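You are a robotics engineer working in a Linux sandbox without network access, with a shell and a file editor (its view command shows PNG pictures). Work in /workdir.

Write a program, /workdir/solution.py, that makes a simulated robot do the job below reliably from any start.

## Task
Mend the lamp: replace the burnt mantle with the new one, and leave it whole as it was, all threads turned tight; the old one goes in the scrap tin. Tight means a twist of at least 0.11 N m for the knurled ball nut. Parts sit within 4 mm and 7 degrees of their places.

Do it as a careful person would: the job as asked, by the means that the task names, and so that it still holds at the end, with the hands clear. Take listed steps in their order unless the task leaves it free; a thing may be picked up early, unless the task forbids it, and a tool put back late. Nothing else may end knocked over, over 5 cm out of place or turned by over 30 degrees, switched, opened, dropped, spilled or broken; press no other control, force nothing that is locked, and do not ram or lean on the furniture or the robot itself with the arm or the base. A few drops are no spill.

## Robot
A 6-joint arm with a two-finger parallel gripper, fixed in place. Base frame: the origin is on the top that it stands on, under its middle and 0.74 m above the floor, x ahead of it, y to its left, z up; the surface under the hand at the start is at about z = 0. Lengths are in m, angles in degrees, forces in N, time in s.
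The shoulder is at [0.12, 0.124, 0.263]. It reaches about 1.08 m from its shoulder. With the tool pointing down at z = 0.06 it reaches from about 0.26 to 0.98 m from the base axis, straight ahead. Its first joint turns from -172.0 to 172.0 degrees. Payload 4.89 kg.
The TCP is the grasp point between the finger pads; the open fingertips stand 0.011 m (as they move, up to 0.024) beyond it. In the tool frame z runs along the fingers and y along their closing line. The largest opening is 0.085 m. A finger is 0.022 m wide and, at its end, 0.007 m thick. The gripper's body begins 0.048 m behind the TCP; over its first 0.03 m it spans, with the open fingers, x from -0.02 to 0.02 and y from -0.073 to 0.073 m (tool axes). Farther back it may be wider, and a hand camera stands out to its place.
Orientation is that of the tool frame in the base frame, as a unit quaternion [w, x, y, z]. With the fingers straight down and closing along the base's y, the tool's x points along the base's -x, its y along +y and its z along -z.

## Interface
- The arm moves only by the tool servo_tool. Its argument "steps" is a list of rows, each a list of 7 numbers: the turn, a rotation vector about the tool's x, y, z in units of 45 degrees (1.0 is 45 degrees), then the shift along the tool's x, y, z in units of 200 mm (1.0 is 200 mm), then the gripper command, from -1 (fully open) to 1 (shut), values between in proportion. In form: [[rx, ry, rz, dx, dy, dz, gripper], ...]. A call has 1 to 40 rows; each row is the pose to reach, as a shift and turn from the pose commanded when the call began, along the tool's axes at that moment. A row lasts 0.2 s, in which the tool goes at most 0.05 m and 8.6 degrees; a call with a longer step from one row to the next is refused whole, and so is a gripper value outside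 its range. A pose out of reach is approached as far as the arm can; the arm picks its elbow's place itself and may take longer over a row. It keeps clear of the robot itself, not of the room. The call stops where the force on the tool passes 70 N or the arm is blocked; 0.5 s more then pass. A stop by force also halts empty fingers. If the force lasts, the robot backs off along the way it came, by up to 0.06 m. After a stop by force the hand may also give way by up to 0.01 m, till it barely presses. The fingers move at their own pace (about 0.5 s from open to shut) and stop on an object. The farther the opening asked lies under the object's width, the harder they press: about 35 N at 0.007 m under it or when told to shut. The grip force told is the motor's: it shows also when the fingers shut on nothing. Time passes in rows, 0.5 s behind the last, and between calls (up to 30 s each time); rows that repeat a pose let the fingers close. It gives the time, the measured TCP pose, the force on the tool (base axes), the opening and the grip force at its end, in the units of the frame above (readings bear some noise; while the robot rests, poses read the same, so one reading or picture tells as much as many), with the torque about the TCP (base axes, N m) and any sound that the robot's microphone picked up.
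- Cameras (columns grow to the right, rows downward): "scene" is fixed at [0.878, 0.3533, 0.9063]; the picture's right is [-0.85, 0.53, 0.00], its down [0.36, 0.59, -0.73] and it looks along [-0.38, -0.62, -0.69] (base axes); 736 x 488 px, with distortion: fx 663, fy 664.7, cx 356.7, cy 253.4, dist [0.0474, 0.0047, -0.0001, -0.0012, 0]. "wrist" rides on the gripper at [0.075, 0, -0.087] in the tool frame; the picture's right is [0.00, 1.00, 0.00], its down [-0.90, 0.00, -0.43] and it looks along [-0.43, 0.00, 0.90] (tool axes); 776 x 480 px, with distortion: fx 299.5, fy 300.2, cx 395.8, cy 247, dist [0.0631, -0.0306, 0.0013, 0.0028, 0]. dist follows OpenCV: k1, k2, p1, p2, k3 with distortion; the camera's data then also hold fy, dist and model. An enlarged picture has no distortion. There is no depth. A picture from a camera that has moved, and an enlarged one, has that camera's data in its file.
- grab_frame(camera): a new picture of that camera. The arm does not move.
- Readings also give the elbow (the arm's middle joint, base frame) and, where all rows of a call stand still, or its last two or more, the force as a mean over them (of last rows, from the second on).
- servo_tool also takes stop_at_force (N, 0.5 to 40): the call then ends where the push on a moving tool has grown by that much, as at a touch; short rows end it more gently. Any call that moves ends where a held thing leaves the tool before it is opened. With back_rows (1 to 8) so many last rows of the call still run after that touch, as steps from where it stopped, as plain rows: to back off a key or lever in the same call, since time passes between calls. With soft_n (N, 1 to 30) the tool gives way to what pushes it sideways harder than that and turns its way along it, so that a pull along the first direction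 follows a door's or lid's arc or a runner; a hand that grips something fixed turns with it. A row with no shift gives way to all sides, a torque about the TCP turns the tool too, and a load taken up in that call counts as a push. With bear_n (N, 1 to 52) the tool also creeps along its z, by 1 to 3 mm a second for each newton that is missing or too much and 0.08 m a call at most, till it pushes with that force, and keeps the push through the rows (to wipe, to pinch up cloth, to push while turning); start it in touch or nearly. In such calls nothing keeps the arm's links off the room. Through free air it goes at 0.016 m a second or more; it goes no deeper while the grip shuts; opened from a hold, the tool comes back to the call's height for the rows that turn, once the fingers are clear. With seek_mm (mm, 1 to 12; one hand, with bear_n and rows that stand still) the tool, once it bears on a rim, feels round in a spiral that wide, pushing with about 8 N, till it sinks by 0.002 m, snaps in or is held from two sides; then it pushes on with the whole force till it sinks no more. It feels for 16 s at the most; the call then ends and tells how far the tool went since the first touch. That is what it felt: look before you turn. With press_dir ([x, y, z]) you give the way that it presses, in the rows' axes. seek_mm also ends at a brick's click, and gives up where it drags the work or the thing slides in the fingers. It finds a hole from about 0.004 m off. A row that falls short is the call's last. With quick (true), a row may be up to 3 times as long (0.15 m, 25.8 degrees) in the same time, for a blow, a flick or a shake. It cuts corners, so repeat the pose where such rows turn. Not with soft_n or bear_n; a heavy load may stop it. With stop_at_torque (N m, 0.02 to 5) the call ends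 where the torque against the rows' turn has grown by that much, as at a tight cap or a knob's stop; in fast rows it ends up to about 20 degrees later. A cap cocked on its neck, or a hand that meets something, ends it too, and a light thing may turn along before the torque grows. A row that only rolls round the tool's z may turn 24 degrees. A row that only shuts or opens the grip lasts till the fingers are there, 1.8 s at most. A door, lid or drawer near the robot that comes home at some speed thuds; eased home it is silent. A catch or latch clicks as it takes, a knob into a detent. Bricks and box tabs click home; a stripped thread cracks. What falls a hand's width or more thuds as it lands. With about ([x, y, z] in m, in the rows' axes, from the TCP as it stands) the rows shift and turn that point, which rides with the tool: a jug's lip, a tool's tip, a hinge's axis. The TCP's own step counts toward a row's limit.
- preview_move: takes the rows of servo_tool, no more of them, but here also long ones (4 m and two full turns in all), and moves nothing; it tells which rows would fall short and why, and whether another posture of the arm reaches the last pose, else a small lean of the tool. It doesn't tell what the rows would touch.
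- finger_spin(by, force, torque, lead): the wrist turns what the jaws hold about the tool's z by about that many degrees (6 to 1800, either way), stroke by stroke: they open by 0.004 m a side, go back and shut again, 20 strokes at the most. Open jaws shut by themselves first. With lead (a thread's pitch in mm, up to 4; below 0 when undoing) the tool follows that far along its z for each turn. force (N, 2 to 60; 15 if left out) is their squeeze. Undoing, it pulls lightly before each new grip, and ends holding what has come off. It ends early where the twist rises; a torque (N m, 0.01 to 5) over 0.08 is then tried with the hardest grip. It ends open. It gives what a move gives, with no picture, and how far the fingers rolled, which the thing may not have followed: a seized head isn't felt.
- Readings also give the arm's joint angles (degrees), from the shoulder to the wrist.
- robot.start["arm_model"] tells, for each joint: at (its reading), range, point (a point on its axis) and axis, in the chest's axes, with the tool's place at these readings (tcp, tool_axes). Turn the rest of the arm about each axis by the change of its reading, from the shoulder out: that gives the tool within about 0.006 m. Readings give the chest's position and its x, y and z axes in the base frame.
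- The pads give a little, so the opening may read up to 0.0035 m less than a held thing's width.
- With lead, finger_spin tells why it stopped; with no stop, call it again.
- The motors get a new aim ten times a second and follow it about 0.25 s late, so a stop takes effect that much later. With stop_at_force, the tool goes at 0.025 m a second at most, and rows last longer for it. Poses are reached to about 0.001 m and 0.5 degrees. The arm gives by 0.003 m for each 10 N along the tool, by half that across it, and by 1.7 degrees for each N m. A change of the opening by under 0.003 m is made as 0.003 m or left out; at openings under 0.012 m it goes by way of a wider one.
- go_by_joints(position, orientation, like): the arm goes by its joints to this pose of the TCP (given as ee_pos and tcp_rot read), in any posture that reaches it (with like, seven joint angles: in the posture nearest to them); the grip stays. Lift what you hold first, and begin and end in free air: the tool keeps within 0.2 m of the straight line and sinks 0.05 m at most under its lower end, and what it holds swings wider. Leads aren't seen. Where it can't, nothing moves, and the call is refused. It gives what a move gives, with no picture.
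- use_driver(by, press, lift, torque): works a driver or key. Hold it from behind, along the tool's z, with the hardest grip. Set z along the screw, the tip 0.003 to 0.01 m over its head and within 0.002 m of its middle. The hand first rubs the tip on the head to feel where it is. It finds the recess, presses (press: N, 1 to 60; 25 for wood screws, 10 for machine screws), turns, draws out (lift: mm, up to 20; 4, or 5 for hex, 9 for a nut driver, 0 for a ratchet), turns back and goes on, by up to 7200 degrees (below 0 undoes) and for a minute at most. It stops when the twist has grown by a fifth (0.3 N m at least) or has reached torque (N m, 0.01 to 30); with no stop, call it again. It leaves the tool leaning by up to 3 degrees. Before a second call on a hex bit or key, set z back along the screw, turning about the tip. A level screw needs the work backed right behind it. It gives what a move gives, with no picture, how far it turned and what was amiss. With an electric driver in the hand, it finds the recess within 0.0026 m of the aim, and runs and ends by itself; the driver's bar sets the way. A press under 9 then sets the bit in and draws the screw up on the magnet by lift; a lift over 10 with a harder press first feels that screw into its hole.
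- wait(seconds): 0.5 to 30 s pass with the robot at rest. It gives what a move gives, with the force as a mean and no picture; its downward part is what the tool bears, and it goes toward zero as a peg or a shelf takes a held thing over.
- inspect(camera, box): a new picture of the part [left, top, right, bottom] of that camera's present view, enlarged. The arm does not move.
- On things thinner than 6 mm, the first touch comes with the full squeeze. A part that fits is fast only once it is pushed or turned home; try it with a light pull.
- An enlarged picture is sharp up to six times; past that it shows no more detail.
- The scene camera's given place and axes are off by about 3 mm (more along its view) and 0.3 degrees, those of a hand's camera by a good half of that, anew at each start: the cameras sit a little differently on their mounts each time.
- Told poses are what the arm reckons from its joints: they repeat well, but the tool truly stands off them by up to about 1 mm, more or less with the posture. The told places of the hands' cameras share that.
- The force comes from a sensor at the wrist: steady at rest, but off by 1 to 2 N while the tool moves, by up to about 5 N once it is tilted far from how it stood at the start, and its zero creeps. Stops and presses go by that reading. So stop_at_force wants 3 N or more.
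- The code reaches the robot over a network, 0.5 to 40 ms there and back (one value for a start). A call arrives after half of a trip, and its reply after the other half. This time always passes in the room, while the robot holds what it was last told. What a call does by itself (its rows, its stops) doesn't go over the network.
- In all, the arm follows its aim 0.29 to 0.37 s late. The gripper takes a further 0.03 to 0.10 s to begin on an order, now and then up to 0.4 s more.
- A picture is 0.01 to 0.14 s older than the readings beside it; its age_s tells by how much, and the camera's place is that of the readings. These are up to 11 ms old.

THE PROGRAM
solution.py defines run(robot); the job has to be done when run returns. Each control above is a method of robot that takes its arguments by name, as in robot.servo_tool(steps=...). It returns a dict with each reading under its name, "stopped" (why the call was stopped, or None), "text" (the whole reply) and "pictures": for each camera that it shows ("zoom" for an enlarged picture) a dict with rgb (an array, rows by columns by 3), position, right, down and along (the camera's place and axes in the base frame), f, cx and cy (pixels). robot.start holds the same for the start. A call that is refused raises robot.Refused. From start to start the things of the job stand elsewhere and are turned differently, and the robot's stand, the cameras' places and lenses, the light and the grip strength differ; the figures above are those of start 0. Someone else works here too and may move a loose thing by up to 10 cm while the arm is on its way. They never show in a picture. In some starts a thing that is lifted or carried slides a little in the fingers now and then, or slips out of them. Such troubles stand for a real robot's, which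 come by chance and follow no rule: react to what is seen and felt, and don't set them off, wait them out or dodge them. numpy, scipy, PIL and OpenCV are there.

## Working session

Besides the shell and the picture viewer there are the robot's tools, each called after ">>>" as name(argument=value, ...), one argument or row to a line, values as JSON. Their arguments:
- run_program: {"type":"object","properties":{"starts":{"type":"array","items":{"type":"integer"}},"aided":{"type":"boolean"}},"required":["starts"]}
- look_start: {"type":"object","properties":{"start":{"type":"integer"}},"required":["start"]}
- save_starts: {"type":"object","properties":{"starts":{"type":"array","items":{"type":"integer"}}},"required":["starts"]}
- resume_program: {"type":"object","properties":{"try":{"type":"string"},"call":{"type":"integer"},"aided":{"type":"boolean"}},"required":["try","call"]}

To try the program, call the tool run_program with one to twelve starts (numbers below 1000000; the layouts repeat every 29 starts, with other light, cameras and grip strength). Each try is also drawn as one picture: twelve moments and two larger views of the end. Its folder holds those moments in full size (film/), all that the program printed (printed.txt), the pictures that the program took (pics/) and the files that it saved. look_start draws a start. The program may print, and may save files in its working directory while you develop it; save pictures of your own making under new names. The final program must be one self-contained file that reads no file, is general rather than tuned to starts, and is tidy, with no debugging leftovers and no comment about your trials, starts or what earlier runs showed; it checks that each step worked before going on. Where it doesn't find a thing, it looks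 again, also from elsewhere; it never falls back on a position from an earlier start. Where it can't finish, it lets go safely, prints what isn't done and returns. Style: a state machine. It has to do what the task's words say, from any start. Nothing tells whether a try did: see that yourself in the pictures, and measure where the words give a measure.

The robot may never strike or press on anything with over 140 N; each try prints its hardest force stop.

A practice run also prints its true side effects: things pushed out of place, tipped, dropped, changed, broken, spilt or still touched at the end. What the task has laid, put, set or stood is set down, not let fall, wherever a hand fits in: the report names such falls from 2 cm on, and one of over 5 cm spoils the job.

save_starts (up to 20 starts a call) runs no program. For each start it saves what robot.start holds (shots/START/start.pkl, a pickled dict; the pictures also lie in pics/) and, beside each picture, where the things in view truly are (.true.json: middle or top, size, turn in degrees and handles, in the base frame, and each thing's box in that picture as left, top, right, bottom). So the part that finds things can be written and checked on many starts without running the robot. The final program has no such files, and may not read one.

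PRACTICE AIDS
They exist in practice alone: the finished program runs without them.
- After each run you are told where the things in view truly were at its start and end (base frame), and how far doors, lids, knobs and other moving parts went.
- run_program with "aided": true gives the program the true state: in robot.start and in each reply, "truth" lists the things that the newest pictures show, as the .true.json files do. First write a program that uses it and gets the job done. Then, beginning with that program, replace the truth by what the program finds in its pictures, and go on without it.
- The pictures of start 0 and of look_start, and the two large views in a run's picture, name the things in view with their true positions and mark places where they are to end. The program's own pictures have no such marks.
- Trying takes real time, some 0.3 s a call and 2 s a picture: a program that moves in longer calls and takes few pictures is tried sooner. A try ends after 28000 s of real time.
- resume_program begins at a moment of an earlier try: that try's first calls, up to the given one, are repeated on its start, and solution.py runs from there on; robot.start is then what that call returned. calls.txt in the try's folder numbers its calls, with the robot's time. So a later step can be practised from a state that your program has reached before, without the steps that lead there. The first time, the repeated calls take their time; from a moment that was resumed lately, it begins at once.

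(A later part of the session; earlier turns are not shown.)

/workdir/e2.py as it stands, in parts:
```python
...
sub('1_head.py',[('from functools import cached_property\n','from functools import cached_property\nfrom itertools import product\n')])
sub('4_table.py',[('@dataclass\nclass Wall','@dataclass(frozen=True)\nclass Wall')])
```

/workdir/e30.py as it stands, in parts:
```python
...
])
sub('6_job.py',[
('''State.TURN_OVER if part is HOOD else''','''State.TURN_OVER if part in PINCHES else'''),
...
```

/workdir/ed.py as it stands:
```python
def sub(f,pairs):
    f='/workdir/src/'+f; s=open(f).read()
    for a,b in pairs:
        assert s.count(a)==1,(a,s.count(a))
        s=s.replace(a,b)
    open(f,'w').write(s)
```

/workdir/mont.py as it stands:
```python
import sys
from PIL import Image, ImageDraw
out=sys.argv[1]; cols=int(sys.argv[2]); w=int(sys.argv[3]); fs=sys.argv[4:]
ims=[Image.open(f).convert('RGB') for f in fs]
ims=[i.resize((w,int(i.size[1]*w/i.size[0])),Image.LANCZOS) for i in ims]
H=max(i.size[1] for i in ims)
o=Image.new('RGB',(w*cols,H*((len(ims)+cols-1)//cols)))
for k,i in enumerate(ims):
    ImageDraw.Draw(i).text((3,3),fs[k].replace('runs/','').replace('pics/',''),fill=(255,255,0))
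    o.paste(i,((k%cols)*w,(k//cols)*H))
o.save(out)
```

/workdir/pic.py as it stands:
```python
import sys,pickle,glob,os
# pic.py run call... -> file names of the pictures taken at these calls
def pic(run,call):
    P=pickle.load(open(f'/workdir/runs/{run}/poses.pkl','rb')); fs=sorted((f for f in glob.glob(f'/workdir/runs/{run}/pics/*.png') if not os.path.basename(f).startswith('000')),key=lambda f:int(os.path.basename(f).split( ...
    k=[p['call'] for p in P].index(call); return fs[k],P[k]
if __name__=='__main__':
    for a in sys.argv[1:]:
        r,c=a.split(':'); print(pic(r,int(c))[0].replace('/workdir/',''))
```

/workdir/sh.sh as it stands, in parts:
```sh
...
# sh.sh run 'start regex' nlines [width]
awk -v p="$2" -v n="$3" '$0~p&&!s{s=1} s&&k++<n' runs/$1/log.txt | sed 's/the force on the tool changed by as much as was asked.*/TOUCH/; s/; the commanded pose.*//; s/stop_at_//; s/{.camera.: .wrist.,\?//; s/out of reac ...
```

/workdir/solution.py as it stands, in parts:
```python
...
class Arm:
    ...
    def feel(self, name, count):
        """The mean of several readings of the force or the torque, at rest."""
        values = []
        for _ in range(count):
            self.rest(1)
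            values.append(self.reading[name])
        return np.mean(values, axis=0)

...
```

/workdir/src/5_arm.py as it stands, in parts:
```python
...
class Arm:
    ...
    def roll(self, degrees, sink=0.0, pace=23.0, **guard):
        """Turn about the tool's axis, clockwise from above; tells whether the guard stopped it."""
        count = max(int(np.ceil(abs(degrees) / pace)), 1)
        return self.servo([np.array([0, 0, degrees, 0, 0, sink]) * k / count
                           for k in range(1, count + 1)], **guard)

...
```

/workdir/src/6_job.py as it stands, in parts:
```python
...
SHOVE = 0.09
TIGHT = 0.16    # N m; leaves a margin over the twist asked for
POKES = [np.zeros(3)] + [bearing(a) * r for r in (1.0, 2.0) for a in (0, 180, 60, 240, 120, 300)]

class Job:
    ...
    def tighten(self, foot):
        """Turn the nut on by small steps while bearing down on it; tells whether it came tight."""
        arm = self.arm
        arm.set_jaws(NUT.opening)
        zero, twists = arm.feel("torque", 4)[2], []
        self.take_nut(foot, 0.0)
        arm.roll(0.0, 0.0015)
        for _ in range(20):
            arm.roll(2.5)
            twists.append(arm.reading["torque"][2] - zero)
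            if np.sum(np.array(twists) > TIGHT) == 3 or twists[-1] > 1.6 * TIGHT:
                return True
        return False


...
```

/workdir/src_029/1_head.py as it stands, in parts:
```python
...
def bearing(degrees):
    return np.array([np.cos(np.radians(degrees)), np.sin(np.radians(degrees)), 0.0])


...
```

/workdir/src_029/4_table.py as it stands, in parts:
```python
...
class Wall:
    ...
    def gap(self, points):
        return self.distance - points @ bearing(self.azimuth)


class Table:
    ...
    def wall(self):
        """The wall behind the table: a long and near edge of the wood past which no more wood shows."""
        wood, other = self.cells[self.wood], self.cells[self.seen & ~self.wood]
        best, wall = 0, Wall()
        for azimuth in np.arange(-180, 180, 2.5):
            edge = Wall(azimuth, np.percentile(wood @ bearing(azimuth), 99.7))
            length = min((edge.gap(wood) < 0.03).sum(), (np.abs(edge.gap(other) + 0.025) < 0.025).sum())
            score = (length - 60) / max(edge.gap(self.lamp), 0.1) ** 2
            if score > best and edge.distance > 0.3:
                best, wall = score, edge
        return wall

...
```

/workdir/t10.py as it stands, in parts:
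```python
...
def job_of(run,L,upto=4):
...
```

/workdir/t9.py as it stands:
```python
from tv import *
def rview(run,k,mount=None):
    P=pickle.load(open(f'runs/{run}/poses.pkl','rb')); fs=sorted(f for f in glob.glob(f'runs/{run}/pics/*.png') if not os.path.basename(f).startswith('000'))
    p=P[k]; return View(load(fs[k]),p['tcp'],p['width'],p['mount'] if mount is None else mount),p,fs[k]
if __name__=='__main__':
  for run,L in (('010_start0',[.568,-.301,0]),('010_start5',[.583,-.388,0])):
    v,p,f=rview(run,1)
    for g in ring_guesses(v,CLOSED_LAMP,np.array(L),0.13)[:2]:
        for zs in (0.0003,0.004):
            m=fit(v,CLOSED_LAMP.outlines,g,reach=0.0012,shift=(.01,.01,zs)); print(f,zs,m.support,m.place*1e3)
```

View /workdir/runs/030_start109/film.png

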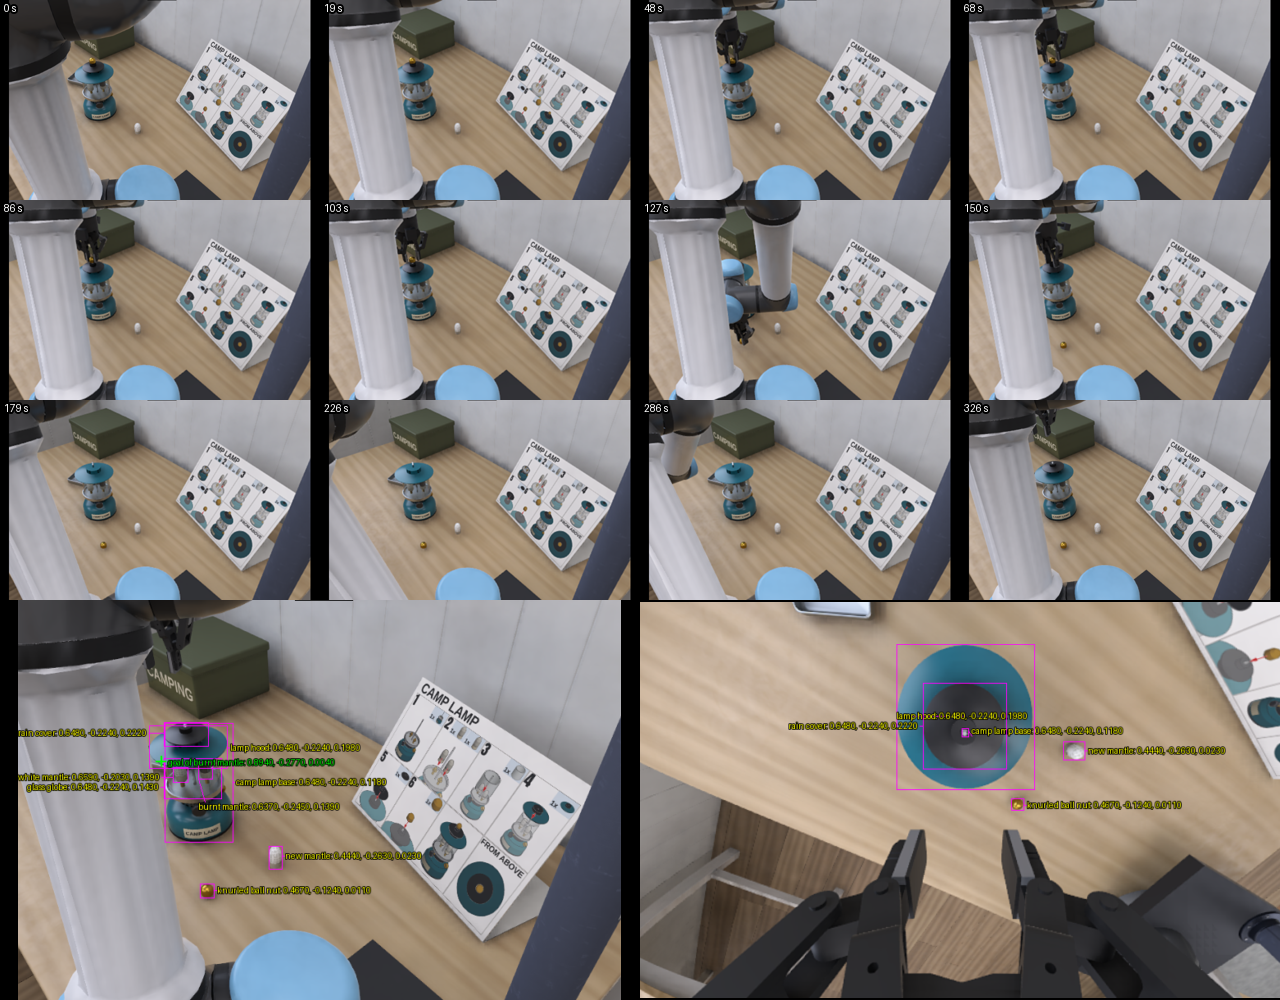

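```bash
cd /workdir && for s in $(seq 100 111); do l=$((s%29)); echo -n "$s L$l: "; grep -h "^ mount" runs/029_start$s/log.txt | sed 's/np.float64//g; s/.*lamp \(\[[^]]*\]\).*Wall(azimuth=(\([^)]*\)), distance=(\([0-9.]\{5\}\).*/\1 wall \2 \3/' | tr '\n' ' '; for r in runs/01[0-9]_start$l; do grep -h "^ mount" $r/log.txt 2>/dev/null| sed 's/np.float64//g; s/.*Wall(azimuth=(\([^)]*\)), distance=(\([0-9.]\{5\}\).*/| \1 \2/' | cut -c1-20 | tr '\n' ' '; done; echo; done; python - <<'E'
import re,glob
for s in range(100,112):
    L=open(f'/workdir/runs/029_start{s}/log.txt').read()
    if '== screw' not in L: continue
    seg=L.split('== screw')[-1].split('== locate')[0]
    tz=[float(x) for x in re.findall(r'Tz (\S+)',seg)]
    print(s,tz[-16:])
E
grep -n -B12 '^!!' runs/029_start107/log.txt | cut -c1-200
```

```text
100 L13: [632.7, -213.2, 0.0] wall -90.0 0.723 | -92.5 0.694 
101 L14: [567.0, -184.3, 0.0] wall 45.0 0.673  mount [0.1, -0.0, 1 | 45.0 0.673 
102 L15: [511.4, -257.3, 0.0] wall -92.5 0.695 | -90.0 0.717 | -90.0 0.717 
103 L16: [593.0, -232.6, 0.0] wall -90.0 0.622 | -87.5 0.656 | -87.5 0.656 | -87.5 0.656 
104 L17: [601.3, -306.6, 0.0] wall -90.0 0.776 | -87.5 0.817 | -90.0 0.787 | -90.0 0.787 
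105 L18: [643.0, -148.0, 0.0] wall -87.5 0.755 | -87.5 0.755 | -87.5 0.755 | -87.5 0.754 
106 L19: [677.8, -152.0, 0.0] wall -87.5 0.702 | -90.0 0.672 | -90.0 0.672 
107 L20: [501.3, -318.4, 0.0] wall -90.0 0.718 | -87.5 0.752 | -87.5 0.752 
108 L21: [333.9, 719.4, 0.0] wall 0.0 0.673  mount [-0.9, 0.4, 2 
109 L22: [647.7, -224.3, 0.0] wall 2.5 1.285  mount [-1.0, -3.1,  | -92.5 0.694 
110 L23: [533.3, -354.4, 0.0] wall -90.0 0.774 | -90.0 0.774 | -90.0 0.774 
111 L24: [682.7, -394.1, 0.0] wall -87.5 0.810 | -87.5 0.810 | -87.5 0.810 
100 [-0.1, 0.0, 0.0, 0.0, -0.01, 0.0, 0.0, 0.0, 0.02, 0.0, 0.14, 0.16, 0.16, 0.18, 0.0, -0.01]
102 [0.01, 0.01, 0.01, 0.01, 0.01, -0.02, -0.02, 0.13, 0.16, 0.12, 0.18, 0.13, 0.2, 0.22, 0.01, -0.01]
103 [0.01, 0.01, 0.0, 0.03, -0.03, -0.01, 0.1, 0.13, 0.14, 0.15, 0.16, 0.19, 0.17, 0.21, 0.01, 0.0]
104 [-0.15, 0.0, -0.01, -0.01, -0.01, 0.0, -0.01, 0.01, 0.01, 0.01, 0.14, 0.17, 0.19, 0.19, 0.0, -0.01]
105 [0.1, 0.12, 0.18, 0.13, 0.15, 0.14, 0.12, 0.1, 0.1, 0.06, 0.04, 0.05, 0.16, 0.17, 0.0, -0.03]
106 [0.02, 0.01, 0.01, 0.01, 0.01, 0.01, 0.02, 0.02, 0.14, 0.15, 0.17, 0.2, 0.2, 0.22, 0.02, -0.01]
107 [0.02, 0.02, 0.02, 0.02, -0.02, -0.02, 0.09, 0.12, 0.15, 0.18, 0.18, 0.2, 0.19, 0.21, 0.01, 0.0]
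108 [0.02, 0.01, 0.0, 0.0, 0.0, 0.04, 0.03, 0.11, 0.14, 0.14, 0.16, 0.19, 0.21, 0.19, 0.01, 0.01]
110 [0.01, 0.01, 0.01, 0.01, 0.01, 0.01, 0.0, 0.0, -0.01, 0.14, 0.11, 0.18, 0.19, 0.18, 0.01, -0.01]
111 [-0.01, -0.01, -0.01, -0.01, -0.01, -0.01, -0.01, 0.01, 0.01, 0.15, 0.18, 0.13, 0.2, 0.19, -0.01, -0.01]
446-  #277 inspect {'camera': 'wrist', 'box': [236, 58, 554, 255]} wall 803
447-  match ball nut [(0.79, 0.97)]
448- recognise ball nut guess [561.3, -58.4, 0.0] -> [561.0, -58.8, 0.0] None None
449- on table ball nut [561.0, -58.8, 0.0] None
450-== pick ball nut call 277 t 558.4 wall 803
451- stance ball nut 110 turned None room 0.070
452-   #279 t 559.6 n 2  [546.5, -17.4, 96.5] j6 -127.7 F [0.5, 0.3, -0.2] Tz 0.03 w 0.036 0.0
453-   #280 t 560.9 n 3  [560.7, -58.9, 96.2] j6 -131.9 F [0.3, 0.8, -0.3] Tz 0.02 w 0.036 0.1
454-   #281 t 564.6 n 6 {'stop_at_force': 6} [561.0, -58.4, 26.7] j6 -131.8 F [0.0, 0.6, 0.1] Tz 0.03 w 0.036 0.1
455-   #282 t 565.8 n 2  [561.0, -58.4, 26.7] j6 -131.8 F [0.1, 0.4, 0.2] Tz 0.03 w 0.036 0.2
456-   #283 t 567.1 n 2  [561.0, -58.4, 26.7] j6 -131.8 F [-0.1, 0.4, 0.0] Tz 0.02 w 0.0 31.8
457-   #284 t 568.4 n 2  [561.0, -58.4, 26.7] j6 -131.8 F [0.1, 0.2, 0.2] Tz 0.03 w 0.036 0.0
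458:!!  Setback('the jaws did not close on the ball nut')
```

```bash
cd /workdir && awk '/== screw/{s=1} s' runs/029_start105/log.txt | sed 's/the force on the tool changed by as much as was asked.*/TOUCH/; s/; the commanded pose.*//; s/stop_at_//' | grep -v match | tail -42 | cut -c1-170; cat > t33.py <<'E'
from t10 import *
def cands(T):
    wood, other = T.cells[T.wood], T.cells[T.seen & ~T.wood]; out=[]
    for az in np.arange(-180,180,2.5):
        e=Wall(az,np.percentile(wood@bearing(az),99.7))
        a,b=(e.gap(wood)<0.03).sum(),(np.abs(e.gap(other)+0.025)<0.025).sum()
        out.append((min(a,b),az,round(e.distance,3),round(e.gap(T.lamp),2),a,b))
    L=np.array([o[0] for o in out]); pk=[k for k in range(len(L)) if L[k]>45 and L[k]>=np.roll(L,-k+6)[:13].max()]
    return [tuple(float(x) for x in out[k][1:]) for k in pk]
for run,L in (('029_start109',[.648,-.224,0]),):
  for upto in (4,6,12):
    j=job_of(run,L,upto); print(run,upto,cands(j.table))
E
OMP_NUM_THREADS=1 timeout 300 python t33.py
```

```text
   #320 t 646.7 n 2  [644.4, -146.8, 257.7] j6 160.4 F [1.3, -0.4, -0.7] Tz 0.01 w 0.0356 0.1
   #321 t 650.2 n 14  [644.1, -147.1, 257.7] j6 -160.4 F [0.8, -0.4, -0.3] Tz -0.02 w 0.0356 0.1
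   #322 t 651.3 n 2  [644.1, -147.1, 257.6] j6 -159.9 F [0.2, -1.0, 0.2] Tz -0.03 w 0.0356 0.0
   #323 t 652.5 n 2  [643.5, -147.6, 257.7] j6 -159.9 F [0.2, -1.3, 0.1] Tz -0.06 w 0.0223 27.0
   #324 t 655.8 n 36 {'torque': 0.07} [643.7, -147.6, 257.5] j6 -86.8 F [0.6, -0.3, -0.3] Tz -0.07 w 0.0223 26.6 stopped in row 10: the torque grew by the amount asked
   #325 t 657.3 n 2  [643.6, -147.6, 257.5] j6 -87.0 F [0.3, -0.1, -0.4] Tz -0.01 w 0.0364 0.0
   #326 t 658.2 n 1  [643.7, -147.5, 257.5] j6 -87.0 F [0.6, -0.3, -0.4] Tz 0.0 w 0.0364 0.0
   #327 t 659.1 n 1  [643.6, -147.6, 257.5] j6 -87.0 F [0.6, -0.2, -0.3] Tz -0.01 w 0.0364 0.1
   #328 t 659.9 n 1  [643.7, -147.5, 257.5] j6 -87.0 F [0.3, -0.1, -0.5] Tz -0.01 w 0.0364 0.1
   #329 t 660.8 n 1  [643.6, -147.6, 257.4] j6 -87.0 F [0.7, -0.2, -0.5] Tz 0.0 w 0.0364 0.0
   #330 t 662.3 n 4  [643.6, -147.5, 257.3] j6 -0.2 F [1.1, 0.1, -1.1] Tz -0.03 w 0.0364 0.0
   #331 t 663.4 n 2  [643.6, -147.5, 257.2] j6 0.2 F [1.5, 0.0, -0.8] Tz -0.01 w 0.0364 0.0
   #332 t 664.6 n 2  [643.6, -147.6, 257.3] j6 0.2 F [0.9, -1.1, 0.0] Tz -0.02 w 0.0229 26.3
   #333 t 665.5 n 1  [643.6, -147.7, 257.3] j6 0.1 F [0.4, -0.2, 2.0] Tz -0.01 w 0.0229 27.2
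   #334 t 666.4 n 1  [643.6, -147.7, 257.3] j6 2.2 F [0.3, -0.7, 2.9] Tz 0.04 w 0.0229 26.4
   #335 t 667.2 n 1  [643.6, -147.7, 257.3] j6 4.7 F [0.0, -0.6, 2.6] Tz 0.07 w 0.0229 26.9
   #336 t 668.1 n 1  [643.6, -147.6, 257.3] j6 7.2 F [0.5, -0.8, 2.9] Tz 0.07 w 0.0229 26.2
   #337 t 669.0 n 1  [643.6, -147.6, 257.3] j6 9.6 F [0.4, -0.7, 2.0] Tz 0.1 w 0.0229 26.6
   #338 t 669.9 n 1  [643.6, -147.6, 257.3] j6 12.0 F [0.5, -0.1, 2.6] Tz 0.12 w 0.0229 27.0
   #339 t 670.8 n 1  [643.6, -147.6, 257.3] j6 14.6 F [1.0, -0.6, 2.6] Tz 0.18 w 0.0229 26.9
   #340 t 671.6 n 1  [643.6, -147.6, 257.3] j6 17.0 F [0.4, -0.7, 2.7] Tz 0.13 w 0.0229 26.4
   #341 t 672.5 n 1  [643.7, -147.6, 257.2] j6 19.5 F [0.6, -0.3, 2.5] Tz 0.15 w 0.0229 26.9
   #342 t 673.4 n 1  [644.0, -147.7, 256.9] j6 22.3 F [0.4, 0.1, 2.5] Tz 0.14 w 0.0229 26.6
   #343 t 674.3 n 1  [644.0, -147.7, 256.9] j6 24.7 F [0.5, -0.7, 2.3] Tz 0.12 w 0.0229 26.8
   #344 t 675.1 n 1  [644.0, -147.7, 256.8] j6 27.4 F [0.4, 0.1, 3.0] Tz 0.1 w 0.0229 27.2
   #345 t 676.0 n 1  [644.0, -147.7, 256.7] j6 29.8 F [0.4, 0.0, 2.8] Tz 0.1 w 0.0229 26.7
   #346 t 676.9 n 1  [644.1, -147.8, 256.6] j6 32.3 F [0.6, 0.9, 2.6] Tz 0.06 w 0.0229 27.3
   #347 t 677.7 n 1  [644.0, -147.9, 256.5] j6 34.9 F [-0.2, -0.3, 1.8] Tz 0.04 w 0.0229 26.7
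   #348 t 678.6 n 1  [644.0, -147.8, 256.4] j6 37.3 F [0.6, 0.8, -0.1] Tz 0.05 w 0.0229 26.5
   #349 t 679.5 n 1  [644.0, -147.7, 256.4] j6 39.6 F [0.3, 0.5, 0.0] Tz 0.16 w 0.0223 26.7
   #350 t 680.4 n 1  [644.0, -147.7, 256.4] j6 42.1 F [0.5, 0.7, -0.2] Tz 0.17 w 0.0223 26.5
   #351 t 681.6 n 2  [643.9, -147.7, 256.4] j6 42.6 F [0.3, 0.5, 0.1] Tz 0.0 w 0.0364 0.1
   #352 t 682.9 n 3  [643.7, -148.0, 309.6] j6 42.6 F [0.9, 0.1, -0.4] Tz -0.03 w 0.0364 0.1
== locate ball nut call 352 t 682.9 wall 1009
   #353 t 684.0 n 2  [656.7, -181.3, 309.7] j6 40.2 F [0.4, 0.1, -0.7] Tz 0.0 w 0.0364 0.1
   #354 t 685.1 n 2  [656.9, -182.5, 310.6] j6 40.3 F [0.9, 0.3, -0.7] Tz -0.01 w 0.0364 0.2
  #355 inspect {'camera': 'wrist', 'box': [182, 13, 609, 277]} wall 1020
 lamp True [644.3, -147.2, 0.0] None
 on lamp ball nut [643.7, -147.3, 231.7] None
== next_order ball nut call 355 t 685.1 wall 1020
== withdraw ball nut call 355 t 685.1 wall 1020
   #356 t 686.9 n 4  [656.0, -181.9, 379.9] j6 40.3 F [0.8, 0.0, -0.3] Tz -0.04 w 0.0364 0.1
029_start109 4 [(-160.0, 0.159, 0.69, 134.0, 251.0), (-120.0, 0.407, 0.54, 91.0, 449.0), (-100.0, 0.623, 0.51, 138.0, 673.0), (-62.5, 1.288, 0.79, 62.0, 135.0), (5.0, 1.266, 0.64, 259.0, 529.0), (45.0, 1.148, 0.85, 87.0, 91.0)]
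029_start109 6 [(-160.0, 0.159, 0.69, 134.0, 249.0), (-120.0, 0.407, 0.54, 92.0, 449.0), (-100.0, 0.623, 0.51, 139.0, 672.0), (-62.5, 1.287, 0.79, 62.0, 135.0), (-60.0, 1.318, 0.8, 62.0, 129.0), (5.0, 1.266, 0.64, 259.0, 529.0), (45.0, 1.148, 0.85, 87.0, 91.0)]
029_start109 12 [(-160.0, 0.158, 0.69, 137.0, 248.0), (-120.0, 0.405, 0.54, 96.0, 450.0), (-100.0, 0.622, 0.51, 141.0, 669.0), (-2.5, 1.313, 0.66, 256.0, 544.0)]
```

```bash
cd /workdir && cat > e31.py <<'E'
from ed import sub
sub('4_table.py',[('''if score > best and edge.distance > 0.3:''','''if score > best and 0.3 < edge.distance < 1.1:'''),
('''"""The wall behind the table: a long and near edge of the wood past which no more wood shows."""''','''"""The wall in the arm's reach: a long and near edge of the wood past which no more wood shows."""''')])
sub('6_job.py',[
('''TIGHT = 0.16    # N m; leaves a margin over the twist asked for
''','''TIGHT = 0.17    # N m; the twist aimed at, with a margin over that asked for
ENOUGH = 0.135  # N m; the least that is accepted where the nut slips in the jaws before that
'''),
('''        zero, twists = arm.feel("torque", 4)[2], []
''','''        zero, twists = arm.feel("torque", 4)[2], [0.0, 0.0]
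'''),
('''            if np.sum(np.array(twists) > TIGHT) == 3 or twists[-1] > 1.6 * TIGHT:
                return True
        return False
''','''            if np.mean(twists[-3:]) > TIGHT or twists[-1] > 1.5 * TIGHT:
                return True
        return bool(np.convolve(twists, np.ones(3) / 3).max() > ENOUGH)
''')])
E
python e31.py && ./mk.sh dbg && awk 'length>110{print FILENAME": "FNR}' src/*.py; OMP_NUM_THREADS=1 python -c "import ast;ast.parse(open('solution.py').read())"
```

```text
1719 solution.py
```

>>> run_program(
  starts=[101,108,112,113,114,115,116,117,118,119,120,121],
)

```text
start 101: the program ran to its end; ended at 674 s after 344 calls; force stops 0; side effects: none; picture: runs/031_start101/film.png
truly, at the start (base frame, m): camp lamp base middle [0.567, -0.184, 0.118], turned -73.0 degrees; new mantle middle [0.543, -0.559, 0.023], turned 3.0 degrees; glass globe middle [0.567, -0.184, 0.143], turned -73.0 degrees; lamp hood middle [0.567, -0.184, 0.198], turned -73.0 degrees; rain cover middle [0.567, -0.184, 0.222], turned -73.0 degrees; knurled ball nut middle [0.567, -0.184, 0.242], turned -73.0 degrees; burnt mantle middle [0.574, -0.207, 0.139], turned -73.0 degrees; mantle scrap top [0.418, -0.254, 0.004], turned -51.0 degrees
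truly, at the end (base frame, m): camp lamp base middle [0.567, -0.184, 0.118], turned -73.0 degrees; new mantle middle [0.575, -0.208, 0.139], turned 65.0 degrees; glass globe middle [0.567, -0.185, 0.143], turned -74.0 degrees; lamp hood middle [0.568, -0.184, 0.198], turned -73.0 degrees; rain cover middle [0.567, -0.184, 0.222], turned -73.0 degrees; knurled ball nut middle [0.567, -0.184, 0.242], turned 147.0 degrees; burnt mantle middle [0.417, -0.252, 0.027], turned -133.0 degrees; mantle scrap top [0.418, -0.254, 0.004], turned -51.0 degrees; scrap tin middle [0.418, -0.254, 0.011], turned -51.0 degrees
The ball nut is set aside.
The rain cover is set aside.
The hood is set aside.
The globe is set aside.
The burnt mantle is put in the scrap tin.
The new mantle is fitted to the lamp.
The globe is fitted to the lamp.
The hood is fitted to the lamp.
The rain cover is fitted to the lamp.
The ball nut is fitted to the lamp.
The lamp is mended and the burnt mantle is in the scrap tin.

start 108: the program ran to its end; ended at 775 s after 386 calls; force stops 0; side effects: none; picture: runs/031_start108/film.png
truly, at the start (base frame, m): camp lamp base middle [0.334, 0.72, 0.118], turned -100.0 degrees; white mantle middle [0.338, 0.743, 0.139], turned -100.0 degrees; new mantle middle [0.222, 0.53, 0.023], turned -46.0 degrees; glass globe middle [0.334, 0.72, 0.143], turned -100.0 degrees; lamp hood middle [0.334, 0.72, 0.198], turned -100.0 degrees; rain cover middle [0.334, 0.72, 0.222], turned -100.0 degrees; knurled ball nut middle [0.334, 0.72, 0.242], turned -100.0 degrees; burnt mantle middle [0.33, 0.696, 0.139], turned -100.0 degrees; mantle scrap top [0.105, 0.747, 0.004], turned -71.0 degrees
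truly, at the end (base frame, m): camp lamp base middle [0.334, 0.72, 0.118], turned -100.0 degrees; white mantle middle [0.338, 0.743, 0.139], turned -100.0 degrees; new mantle middle [0.33, 0.696, 0.139], turned -18.0 degrees; glass globe middle [0.334, 0.72, 0.143], turned -103.0 degrees; lamp hood middle [0.333, 0.72, 0.198], turned -96.0 degrees; rain cover middle [0.333, 0.72, 0.222], turned -102.0 degrees; knurled ball nut middle [0.334, 0.72, 0.242], turned 130.0 degrees; burnt mantle middle [0.105, 0.747, 0.027], turned -69.0 degrees; mantle scrap top [0.105, 0.747, 0.004], turned -71.0 degrees
The ball nut is set aside.
The rain cover is set aside.
The hood is set aside.
The globe is set aside.
The burnt mantle is put in the scrap tin.
The new mantle is fitted to the lamp.
The globe is fitted to the lamp.
LOCATE, hood: the arm would meet the robot's body
LOCATE, hood: the arm would meet the robot's body
PICK, hood: the jaws did not close on the hood
The hood is fitted to the lamp.
The rain cover is fitted to the lamp.
The ball nut is fitted to the lamp.
The lamp is mended and the burnt mantle is in the scrap tin.

start 112: the program ran to its end; ended at 766 s after 405 calls; force stops 0; side effects: none; picture: runs/031_start112/film.png
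truly, at the start (base frame, m): camp lamp base middle [0.556, -0.023, 0.118], turned -159.0 degrees; white mantle middle [0.579, -0.015, 0.139], turned -159.0 degrees; new mantle middle [0.683, -0.108, 0.023], turned -161.0 degrees; glass globe middle [0.556, -0.023, 0.143], turned -159.0 degrees; lamp hood middle [0.556, -0.023, 0.198], turned -159.0 degrees; rain cover middle [0.556, -0.023, 0.222], turned -159.0 degrees; knurled ball nut middle [0.556, -0.023, 0.242], turned -159.0 degrees; burnt mantle middle [0.534, -0.032, 0.139], turned -159.0 degrees; mantle scrap top [0.812, -0.291, 0.004], turned -156.0 degrees
truly, at the end (base frame, m): camp lamp base middle [0.557, -0.022, 0.118], turned -159.0 degrees; white mantle middle [0.579, -0.013, 0.139], turned -159.0 degrees; glass globe middle [0.558, -0.022, 0.143], turned -159.0 degrees; lamp hood middle [0.558, -0.022, 0.198], turned -159.0 degrees; rain cover middle [0.557, -0.022, 0.222], turned -159.0 degrees; knurled ball nut middle [0.557, -0.022, 0.242], turned 42.0 degrees; burnt mantle middle [0.816, -0.29, 0.027], turned -159.0 degrees; mantle scrap top [0.812, -0.291, 0.004], turned -156.0 degrees
The ball nut is set aside.
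The rain cover is set aside.
The hood is set aside.
The globe is set aside.
The burnt mantle is put in the scrap tin.
The new mantle is fitted to the lamp.
SEAT, globe: it has slid too far in the fingers
The globe is fitted to the lamp.
The hood is fitted to the lamp.
The rain cover is fitted to the lamp.
The ball nut is fitted to the lamp.
The lamp is mended and the burnt mantle is in the scrap tin.

start 113: the program ran to its end; ended at 688 s after 339 calls; force stops 0; side effects: none; picture: runs/031_start113/film.png
truly, at the start (base frame, m): camp lamp base middle [0.384, -0.378, 0.118], turned -153.0 degrees; white mantle middle [0.405, -0.367, 0.139], turned -153.0 degrees; new mantle middle [0.33, -0.198, 0.023], turned 71.0 degrees; glass globe middle [0.384, -0.378, 0.143], turned -153.0 degrees; lamp hood middle [0.384, -0.378, 0.198], turned -153.0 degrees; rain cover middle [0.384, -0.378, 0.222], turned -153.0 degrees; knurled ball nut middle [0.384, -0.378, 0.242], turned -153.0 degrees; mantle scrap top [0.572, -0.259, 0.004], turned 56.0 degrees
truly, at the end (base frame, m): camp lamp base middle [0.384, -0.377, 0.118], turned -154.0 degrees; white mantle middle [0.406, -0.367, 0.139], turned -154.0 degrees; glass globe middle [0.383, -0.377, 0.143], turned -155.0 degrees; lamp hood middle [0.384, -0.377, 0.198], turned -155.0 degrees; rain cover middle [0.385, -0.377, 0.222], turned -157.0 degrees; knurled ball nut middle [0.384, -0.377, 0.242], turned 79.0 degrees; burnt mantle middle [0.571, -0.262, 0.027], turned 87.0 degrees; mantle scrap top [0.572, -0.259, 0.004], turned 56.0 degrees; scrap tin middle [0.572, -0.259, 0.011], turned 56.0 degrees
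The ball nut is set aside.
The rain cover is set aside.
The hood is set aside.
The globe is set aside.
The burnt mantle is put in the scrap tin.
The new mantle is fitted to the lamp.
The globe is fitted to the lamp.
The hood is fitted to the lamp.
The rain cover is fitted to the lamp.
The ball nut is fitted to the lamp.
The lamp is mended and the burnt mantle is in the scrap tin.

start 114: the program ran to its end; ended at 669 s after 349 calls; force stops 0; side effects: none; picture: runs/031_start114/film.png
truly, at the start (base frame, m): camp lamp base middle [0.627, -0.136, 0.118], turned -175.0 degrees; white mantle middle [0.651, -0.134, 0.139], turned -175.0 degrees; new mantle middle [0.551, -0.317, 0.023], turned -159.0 degrees; glass globe middle [0.627, -0.136, 0.143], turned -175.0 degrees; lamp hood middle [0.627, -0.136, 0.198], turned -175.0 degrees; rain cover middle [0.627, -0.136, 0.222], turned -175.0 degrees; knurled ball nut middle [0.627, -0.136, 0.242], turned -175.0 degrees; mantle scrap top [0.806, -0.298, 0.004], turned 167.0 degrees
truly, at the end (base frame, m): camp lamp base middle [0.628, -0.134, 0.118], turned -174.0 degrees; white mantle middle [0.652, -0.132, 0.139], turned -174.0 degrees; glass globe middle [0.628, -0.134, 0.143], turned -177.0 degrees; lamp hood middle [0.628, -0.134, 0.198], turned -173.0 degrees; rain cover middle [0.627, -0.135, 0.222], turned -179.0 degrees; knurled ball nut middle [0.628, -0.134, 0.242], turned -61.0 degrees; burnt mantle middle [0.809, -0.296, 0.027], turned -159.0 degrees; mantle scrap top [0.806, -0.298, 0.004], turned 167.0 degrees; scrap tin middle [0.806, -0.298, 0.011], turned 167.0 degrees
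The ball nut is set aside.
The rain cover is set aside.
The hood is set aside.
The globe is set aside.
The burnt mantle is put in the scrap tin.
The new mantle is fitted to the lamp.
The globe is fitted to the lamp.
The hood is fitted to the lamp.
The rain cover is fitted to the lamp.
The ball nut is fitted to the lamp.
The lamp is mended and the burnt mantle is in the scrap tin.

start 115: the program ran to its end; ended at 681 s after 351 calls; force stops 0; side effects: none; picture: runs/031_start115/film.png
truly, at the start (base frame, m): camp lamp base middle [0.559, -0.289, 0.118], turned -130.0 degrees; white mantle middle [0.575, -0.271, 0.139], turned -130.0 degrees; new mantle middle [0.503, -0.451, 0.023], turned 52.0 degrees; glass globe middle [0.559, -0.289, 0.143], turned -130.0 degrees; lamp hood middle [0.559, -0.289, 0.198], turned -130.0 degrees; rain cover middle [0.559, -0.289, 0.222], turned -130.0 degrees; knurled ball nut middle [0.559, -0.289, 0.242], turned -130.0 degrees; burnt mantle middle [0.543, -0.308, 0.139], turned -130.0 degrees; mantle scrap top [0.784, -0.249, 0.004], turned 158.0 degrees
truly, at the end (base frame, m): camp lamp base middle [0.559, -0.289, 0.118], turned -130.0 degrees; white mantle middle [0.574, -0.271, 0.139], turned -130.0 degrees; glass globe middle [0.559, -0.29, 0.143], turned -131.0 degrees; lamp hood middle [0.559, -0.29, 0.198], turned -138.0 degrees; rain cover middle [0.559, -0.29, 0.222], turned -131.0 degrees; knurled ball nut middle [0.559, -0.289, 0.242], turned 108.0 degrees; burnt mantle middle [0.779, -0.248, 0.027], turned -9.0 degrees; mantle scrap top [0.784, -0.249, 0.004], turned 158.0 degrees; scrap tin middle [0.784, -0.249, 0.011], turned 158.0 degrees
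The ball nut is set aside.
The rain cover is set aside.
The hood is set aside.
The globe is set aside.
The burnt mantle is put in the scrap tin.
The new mantle is fitted to the lamp.
The globe is fitted to the lamp.
The hood is fitted to the lamp.
The rain cover is fitted to the lamp.
The ball nut is fitted to the lamp.
The lamp is mended and the burnt mantle is in the scrap tin.

start 116: the program ran to its end; ended at 694 s after 349 calls; force stops 0; side effects: none; picture: runs/031_start116/film.png
truly, at the start (base frame, m): camp lamp base middle [0.568, -0.301, 0.118], turned -167.0 degrees; white mantle middle [0.592, -0.295, 0.139], turned -167.0 degrees; new mantle middle [0.458, -0.194, 0.023], turned 85.0 degrees; glass globe middle [0.568, -0.301, 0.143], turned -167.0 degrees; lamp hood middle [0.568, -0.301, 0.198], turned -167.0 degrees; rain cover middle [0.568, -0.301, 0.222], turned -167.0 degrees; knurled ball nut middle [0.568, -0.301, 0.242], turned -167.0 degrees; burnt mantle middle [0.545, -0.306, 0.139], turned -167.0 degrees; mantle scrap top [0.769, -0.292, 0.004], turned -180.0 degrees
truly, at the end (base frame, m): camp lamp base middle [0.568, -0.301, 0.118], turned -167.0 degrees; white mantle middle [0.591, -0.296, 0.139], turned -167.0 degrees; new mantle middle [0.544, -0.307, 0.139], turned 136.0 degrees; glass globe middle [0.569, -0.301, 0.143], turned -169.0 degrees; lamp hood middle [0.568, -0.301, 0.198], turned -167.0 degrees; rain cover middle [0.568, -0.301, 0.222], turned -169.0 degrees; knurled ball nut middle [0.568, -0.301, 0.242], turned 65.0 degrees; burnt mantle middle [0.766, -0.29, 0.027], turned -53.0 degrees; mantle scrap top [0.769, -0.292, 0.004], turned -180.0 degrees; scrap tin middle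 [0.769, -0.292, 0.011], turned -180.0 degrees
The ball nut is set aside.
The rain cover is set aside.
The hood is set aside.
The globe is set aside.
The burnt mantle is put in the scrap tin.
The new mantle is fitted to the lamp.
The globe is fitted to the lamp.
The hood is fitted to the lamp.
The rain cover is fitted to the lamp.
The ball nut is fitted to the lamp.
The lamp is mended and the burnt mantle is in the scrap tin.

start 117: the program ran to its end; ended at 677 s after 360 calls; force stops 0; side effects: none; picture: runs/031_start117/film.png
truly, at the start (base frame, m): camp lamp base middle [0.505, -0.371, 0.118], turned -180.0 degrees; white mantle middle [0.529, -0.371, 0.139], turned -180.0 degrees; new mantle middle [0.2, -0.255, 0.023], turned -68.0 degrees; glass globe middle [0.505, -0.371, 0.143], turned -180.0 degrees; lamp hood middle [0.505, -0.371, 0.198], turned -180.0 degrees; rain cover middle [0.505, -0.371, 0.222], turned -180.0 degrees; knurled ball nut middle [0.505, -0.371, 0.242], turned -180.0 degrees; burnt mantle middle [0.481, -0.371, 0.139], turned -180.0 degrees; mantle scrap top [0.687, -0.192, 0.004], turned -60.0 degrees
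truly, at the end (base frame, m): camp lamp base middle [0.505, -0.371, 0.118], turned 179.0 degrees; white mantle middle [0.529, -0.372, 0.139], turned 179.0 degrees; new mantle middle [0.481, -0.371, 0.139], turned -77.0 degrees; glass globe middle [0.505, -0.372, 0.143], turned 178.0 degrees; lamp hood middle [0.506, -0.372, 0.198], turned -172.0 degrees; rain cover middle [0.505, -0.372, 0.222], turned 180.0 degrees; knurled ball nut middle [0.505, -0.371, 0.242], turned 41.0 degrees; burnt mantle middle [0.691, -0.195, 0.027], turned 166.0 degrees; mantle scrap top [0.687, -0.192, 0.004], turned -60.0 degrees
The ball nut is set aside.
The rain cover is set aside.
The hood is set aside.
The globe is set aside.
The burnt mantle is put in the scrap tin.
The new mantle is fitted to the lamp.
The globe is fitted to the lamp.
The hood is fitted to the lamp.
The rain cover is fitted to the lamp.
The ball nut is fitted to the lamp.
The lamp is mended and the burnt mantle is in the scrap tin.

start 118: the program ran to its end; ended at 819 s after 432 calls; force stops 0; side effects: none; picture: runs/031_start118/film.png
truly, at the start (base frame, m): camp lamp base middle [0.608, -0.268, 0.118], turned -122.0 degrees; white mantle middle [0.621, -0.247, 0.139], turned -122.0 degrees; new mantle middle [0.3, -0.254, 0.023], turned 53.0 degrees; glass globe middle [0.608, -0.268, 0.143], turned -122.0 degrees; lamp hood middle [0.608, -0.268, 0.198], turned -122.0 degrees; rain cover middle [0.608, -0.268, 0.222], turned -122.0 degrees; knurled ball nut middle [0.608, -0.268, 0.242], turned -122.0 degrees; burnt mantle middle [0.595, -0.288, 0.139], turned -122.0 degrees; mantle scrap top [0.795, -0.406, 0.004], turned 178.0 degrees; camp lamp leaflet middle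 [0.178, -0.524, 0.133], turned -162.0 degrees
truly, at the end (base frame, m): camp lamp base middle [0.608, -0.267, 0.118], turned -122.0 degrees; white mantle middle [0.621, -0.247, 0.139], turned -122.0 degrees; new mantle middle [0.596, -0.287, 0.139], turned 96.0 degrees; glass globe middle [0.608, -0.266, 0.143], turned -125.0 degrees; lamp hood middle [0.609, -0.267, 0.198], turned -120.0 degrees; rain cover middle [0.609, -0.267, 0.222], turned -118.0 degrees; knurled ball nut middle [0.608, -0.267, 0.242], turned 64.0 degrees; burnt mantle middle [0.798, -0.403, 0.027], turned -121.0 degrees; mantle scrap top [0.795, -0.406, 0.004], turned 178.0 degrees; scrap tin middle [0.795, -0.406, 0.011], turned 178.0 degrees
PARK, ball nut: it left the fingers
The ball nut is set aside.
The rain cover is set aside.
The hood is set aside.
The globe is set aside.
The burnt mantle is put in the scrap tin.
The new mantle is fitted to the lamp.
The globe is fitted to the lamp.
The hood is fitted to the lamp.
PICK, rain cover: it left the fingers
The rain cover is fitted to the lamp.
The ball nut is fitted to the lamp.
The lamp is mended and the burnt mantle is in the scrap tin.

start 119: the program ran to its end; ended at 667 s after 362 calls; force stops 0; side effects: none; picture: runs/031_start119/film.png
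truly, at the start (base frame, m): camp lamp base middle [0.544, -0.336, 0.118], turned 137.0 degrees; white mantle middle [0.562, -0.352, 0.139], turned 137.0 degrees; new mantle middle [0.562, -0.126, 0.023], turned -42.0 degrees; glass globe middle [0.544, -0.336, 0.143], turned 137.0 degrees; lamp hood middle [0.544, -0.336, 0.198], turned 137.0 degrees; rain cover middle [0.544, -0.336, 0.222], turned 137.0 degrees; knurled ball nut middle [0.544, -0.336, 0.242], turned 137.0 degrees; burnt mantle middle [0.527, -0.319, 0.139], turned 137.0 degrees; mantle scrap top [0.703, -0.172, 0.004], turned -173.0 degrees; camp lamp leaflet middle [0.159, -0.42, 0.133], turned 165.0 degrees
truly, at the end (base frame, m): camp lamp base middle [0.545, -0.336, 0.118], turned 137.0 degrees; white mantle middle [0.563, -0.352, 0.139], turned 137.0 degrees; new mantle middle [0.528, -0.319, 0.139], turned -72.0 degrees; glass globe middle [0.545, -0.335, 0.143], turned 136.0 degrees; lamp hood middle [0.546, -0.336, 0.198], turned 136.0 degrees; rain cover middle [0.546, -0.336, 0.222], turned 137.0 degrees; knurled ball nut middle [0.545, -0.336, 0.242], turned 3.0 degrees; burnt mantle middle [0.702, -0.174, 0.027], turned 62.0 degrees; mantle scrap top [0.703, -0.172, 0.004], turned -173.0 degrees; scrap tin middle [0.703, -0.172, 0.011], turned -173.0 degrees
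The ball nut is set aside.
The rain cover is set aside.
The hood is set aside.
The globe is set aside.
The burnt mantle is put in the scrap tin.
The new mantle is fitted to the lamp.
The globe is fitted to the lamp.
The hood is fitted to the lamp.
The rain cover is fitted to the lamp.
The ball nut is fitted to the lamp.
The lamp is mended and the burnt mantle is in the scrap tin.

start 120: the program ran to its end; ended at 678 s after 358 calls; force stops 0; side effects: none; picture: runs/031_start120/film.png
truly, at the start (base frame, m): camp lamp base middle [0.717, -0.411, 0.118], turned 121.0 degrees; white mantle middle [0.729, -0.432, 0.139], turned 121.0 degrees; new mantle middle [0.443, -0.298, 0.023], turned 68.0 degrees; glass globe middle [0.717, -0.411, 0.143], turned 121.0 degrees; lamp hood middle [0.717, -0.411, 0.198], turned 121.0 degrees; rain cover middle [0.717, -0.411, 0.222], turned 121.0 degrees; knurled ball nut middle [0.717, -0.411, 0.242], turned 121.0 degrees; burnt mantle middle [0.704, -0.391, 0.139], turned 121.0 degrees; mantle scrap top [0.629, -0.157, 0.004], turned 132.0 degrees
truly, at the end (base frame, m): camp lamp base middle [0.717, -0.411, 0.118], turned 121.0 degrees; white mantle middle [0.729, -0.431, 0.139], turned 121.0 degrees; new mantle middle [0.705, -0.39, 0.139], turned 97.0 degrees; glass globe middle [0.717, -0.411, 0.143], turned 114.0 degrees; lamp hood middle [0.718, -0.411, 0.198], turned 119.0 degrees; rain cover middle [0.718, -0.411, 0.222], turned 117.0 degrees; knurled ball nut middle [0.717, -0.411, 0.242], turned -7.0 degrees; burnt mantle middle [0.631, -0.159, 0.027], turned 136.0 degrees; mantle scrap top [0.629, -0.157, 0.004], turned 132.0 degrees
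The ball nut is set aside.
PARK, rain cover: it left the fingers
The rain cover is set aside.
The hood is set aside.
The globe is set aside.
The burnt mantle is put in the scrap tin.
The new mantle is fitted to the lamp.
The globe is fitted to the lamp.
The hood is fitted to the lamp.
The rain cover is fitted to the lamp.
The ball nut is fitted to the lamp.
The lamp is mended and the burnt mantle is in the scrap tin.

start 121: the program ran to its end; ended at 660 s after 341 calls; force stops 0; side effects: none; picture: runs/031_start121/film.png
truly, at the start (base frame, m): camp lamp base middle [0.583, -0.388, 0.118], turned 145.0 degrees; white mantle middle [0.603, -0.402, 0.139], turned 145.0 degrees; new mantle middle [0.351, -0.433, 0.023], turned -125.0 degrees; glass globe middle [0.583, -0.388, 0.143], turned 145.0 degrees; lamp hood middle [0.583, -0.388, 0.198], turned 145.0 degrees; rain cover middle [0.583, -0.388, 0.222], turned 145.0 degrees; knurled ball nut middle [0.583, -0.388, 0.242], turned 145.0 degrees; burnt mantle middle [0.563, -0.375, 0.139], turned 145.0 degrees; mantle scrap top [0.775, -0.352, 0.004], turned -151.0 degrees
truly, at the end (base frame, m): camp lamp base middle [0.583, -0.388, 0.118], turned 145.0 degrees; white mantle middle [0.602, -0.402, 0.139], turned 145.0 degrees; new mantle middle [0.563, -0.375, 0.139], turned -50.0 degrees; glass globe middle [0.583, -0.388, 0.143], turned 139.0 degrees; lamp hood middle [0.583, -0.389, 0.198], turned 146.0 degrees; rain cover middle [0.583, -0.388, 0.222], turned 146.0 degrees; knurled ball nut middle [0.583, -0.388, 0.242], turned 14.0 degrees; burnt mantle middle [0.77, -0.351, 0.027], turned 10.0 degrees; mantle scrap top [0.775, -0.352, 0.004], turned -151.0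 degrees; scrap tin middle [0.775, -0.352, 0.011], turned -151.0 degrees
The ball nut is set aside.
The rain cover is set aside.
The hood is set aside.
The globe is set aside.
The burnt mantle is put in the scrap tin.
The new mantle is fitted to the lamp.
The globe is fitted to the lamp.
The hood is fitted to the lamp.
The rain cover is fitted to the lamp.
The ball nut is fitted to the lamp.
The lamp is mended and the burnt mantle is in the scrap tin.
```

```bash
cd /workdir && cp -r src src_031; fs=""; for s in 112 113 114 115; do c=$(awk '/== locate hood/{n++} n==2&&/inspect/{print substr($1,2); exit}' runs/031_start$s/log.txt); c=$(awk '/== locate globe/{k=NR} {L[NR]=$0} END{for(i=k;i<=NR;i++) if(L[i]~/inspect/){split(L[i],a," "); print substr(a[1],2); exit}}' runs/031_start$s/log.txt); fs="$fs $(python pic.py 031_start$s:$c)"; done; python mont.py /tmp/m.png 2 600 $fs; grep -n -B7 -A3 "^!!" runs/031_start108/log.txt | grep -v match | cut -c1-250 | head -40
```

```text
347- on lamp globe [334.7, 719.8, 98.5] None
348-== next_order globe call 218 t 463.8 wall 767
349-== locate hood call 218 t 463.8 wall 767
350- stance hood -111 turned 30.16424698158343 room 0.070
351-   #220 t 467.1 n 12  [185.2, 355.8, 308.3] j6 156.0 F [-0.4, 0.3, 0.5] Tz -0.01 w 0.02 0.2 out of reach, approached as far as the arm can: row 11 (row 11: the arm would meet the robot's body; short by 0.018 m and 3.0 degrees)
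352-   #221 t 468.4 n 3  [206.1, 401.6, 308.8] j6 149.4 F [-0.3, -0.1, 0.2] Tz 0.02 w 0.02 0.0
353:!!  Setback("the arm would meet the robot's body")
354-== recover hood call 221 t 468.4 wall 772
355-== locate hood call 221 t 468.4 wall 772
356-   #222 t 470.8 n 9  [330.2, 692.6, 309.9] j6 156.0 F [-0.1, -0.2, -0.1] Tz 0.01 w 0.02 0.0
--
363- lamp True [334.1, 719.2, 0.0] None
364- stance hood -111 turned 30.16424698158343 room 0.070
365-   #226 t 475.1 n 11  [187.0, 355.9, 309.6] j6 157.7 F [-0.4, 0.4, 0.3] Tz 0.01 w 0.02 0.0 out of reach, approached as far as the arm can: row 10 (row 10: the arm would meet the robot's body; short by 0.019 m and 1.0 degrees)
366-   #227 t 476.3 n 3  [206.9, 402.7, 309.8] j6 158.5 F [-0.7, -0.2, 0.3] Tz 0.01 w 0.02 0.1
367:!!  Setback("the arm would meet the robot's body")
368-== recover hood call 227 t 476.3 wall 783
369-== locate hood call 227 t 476.3 wall 783
370-   #228 t 478.8 n 9  [329.7, 691.3, 309.9] j6 159.4 F [-0.3, -0.1, -0.3] Tz 0.02 w 0.02 0.1
--
387- stance hood -111 turned 30.16424698158343 room 0.070
388-   #237 t 494.5 n 2  [190.0, 367.8, 107.5] j6 159.1 F [-0.2, 0.2, 0.4] Tz 0.0 w 0.0705 0.2
389-   #238 t 495.6 n 2  [194.4, 379.4, 107.6] j6 161.3 F [-0.4, -0.1, 0.2] Tz 0.0 w 0.0705 0.0
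390-   #239 t 499.1 n 6 {'stop_at_force': 6} [194.2, 379.3, 40.7] j6 162.1 F [-0.8, -0.2, 0.3] Tz 0.01 w 0.0705 0.0
391-   #240 t 500.2 n 2  [194.2, 379.3, 40.6] j6 161.6 F [-0.7, -0.2, 0.6] Tz 0.0 w 0.0705 0.1
392-   #241 t 501.6 n 2  [194.2, 379.3, 40.5] j6 161.6 F [-0.8, -0.4, 0.6] Tz 0.01 w 0.0 33.2
393-   #242 t 503.1 n 2  [194.2, 379.3, 40.5] j6 161.6 F [-0.5, -0.2, 0.7] Tz 0.01 w 0.0705 0.1
394:!!  Setback('the jaws did not close on the hood')
395-== recover hood call 242 t 503.1 wall 812
396-   #243 t 505.8 n 10  [194.2, 380.3, 310.1] j6 161.5 F [-0.5, 0.0, -0.2] Tz 0.0 w 0.0705 0.1
397-== locate hood call 243 t 505.8 wall 814
```

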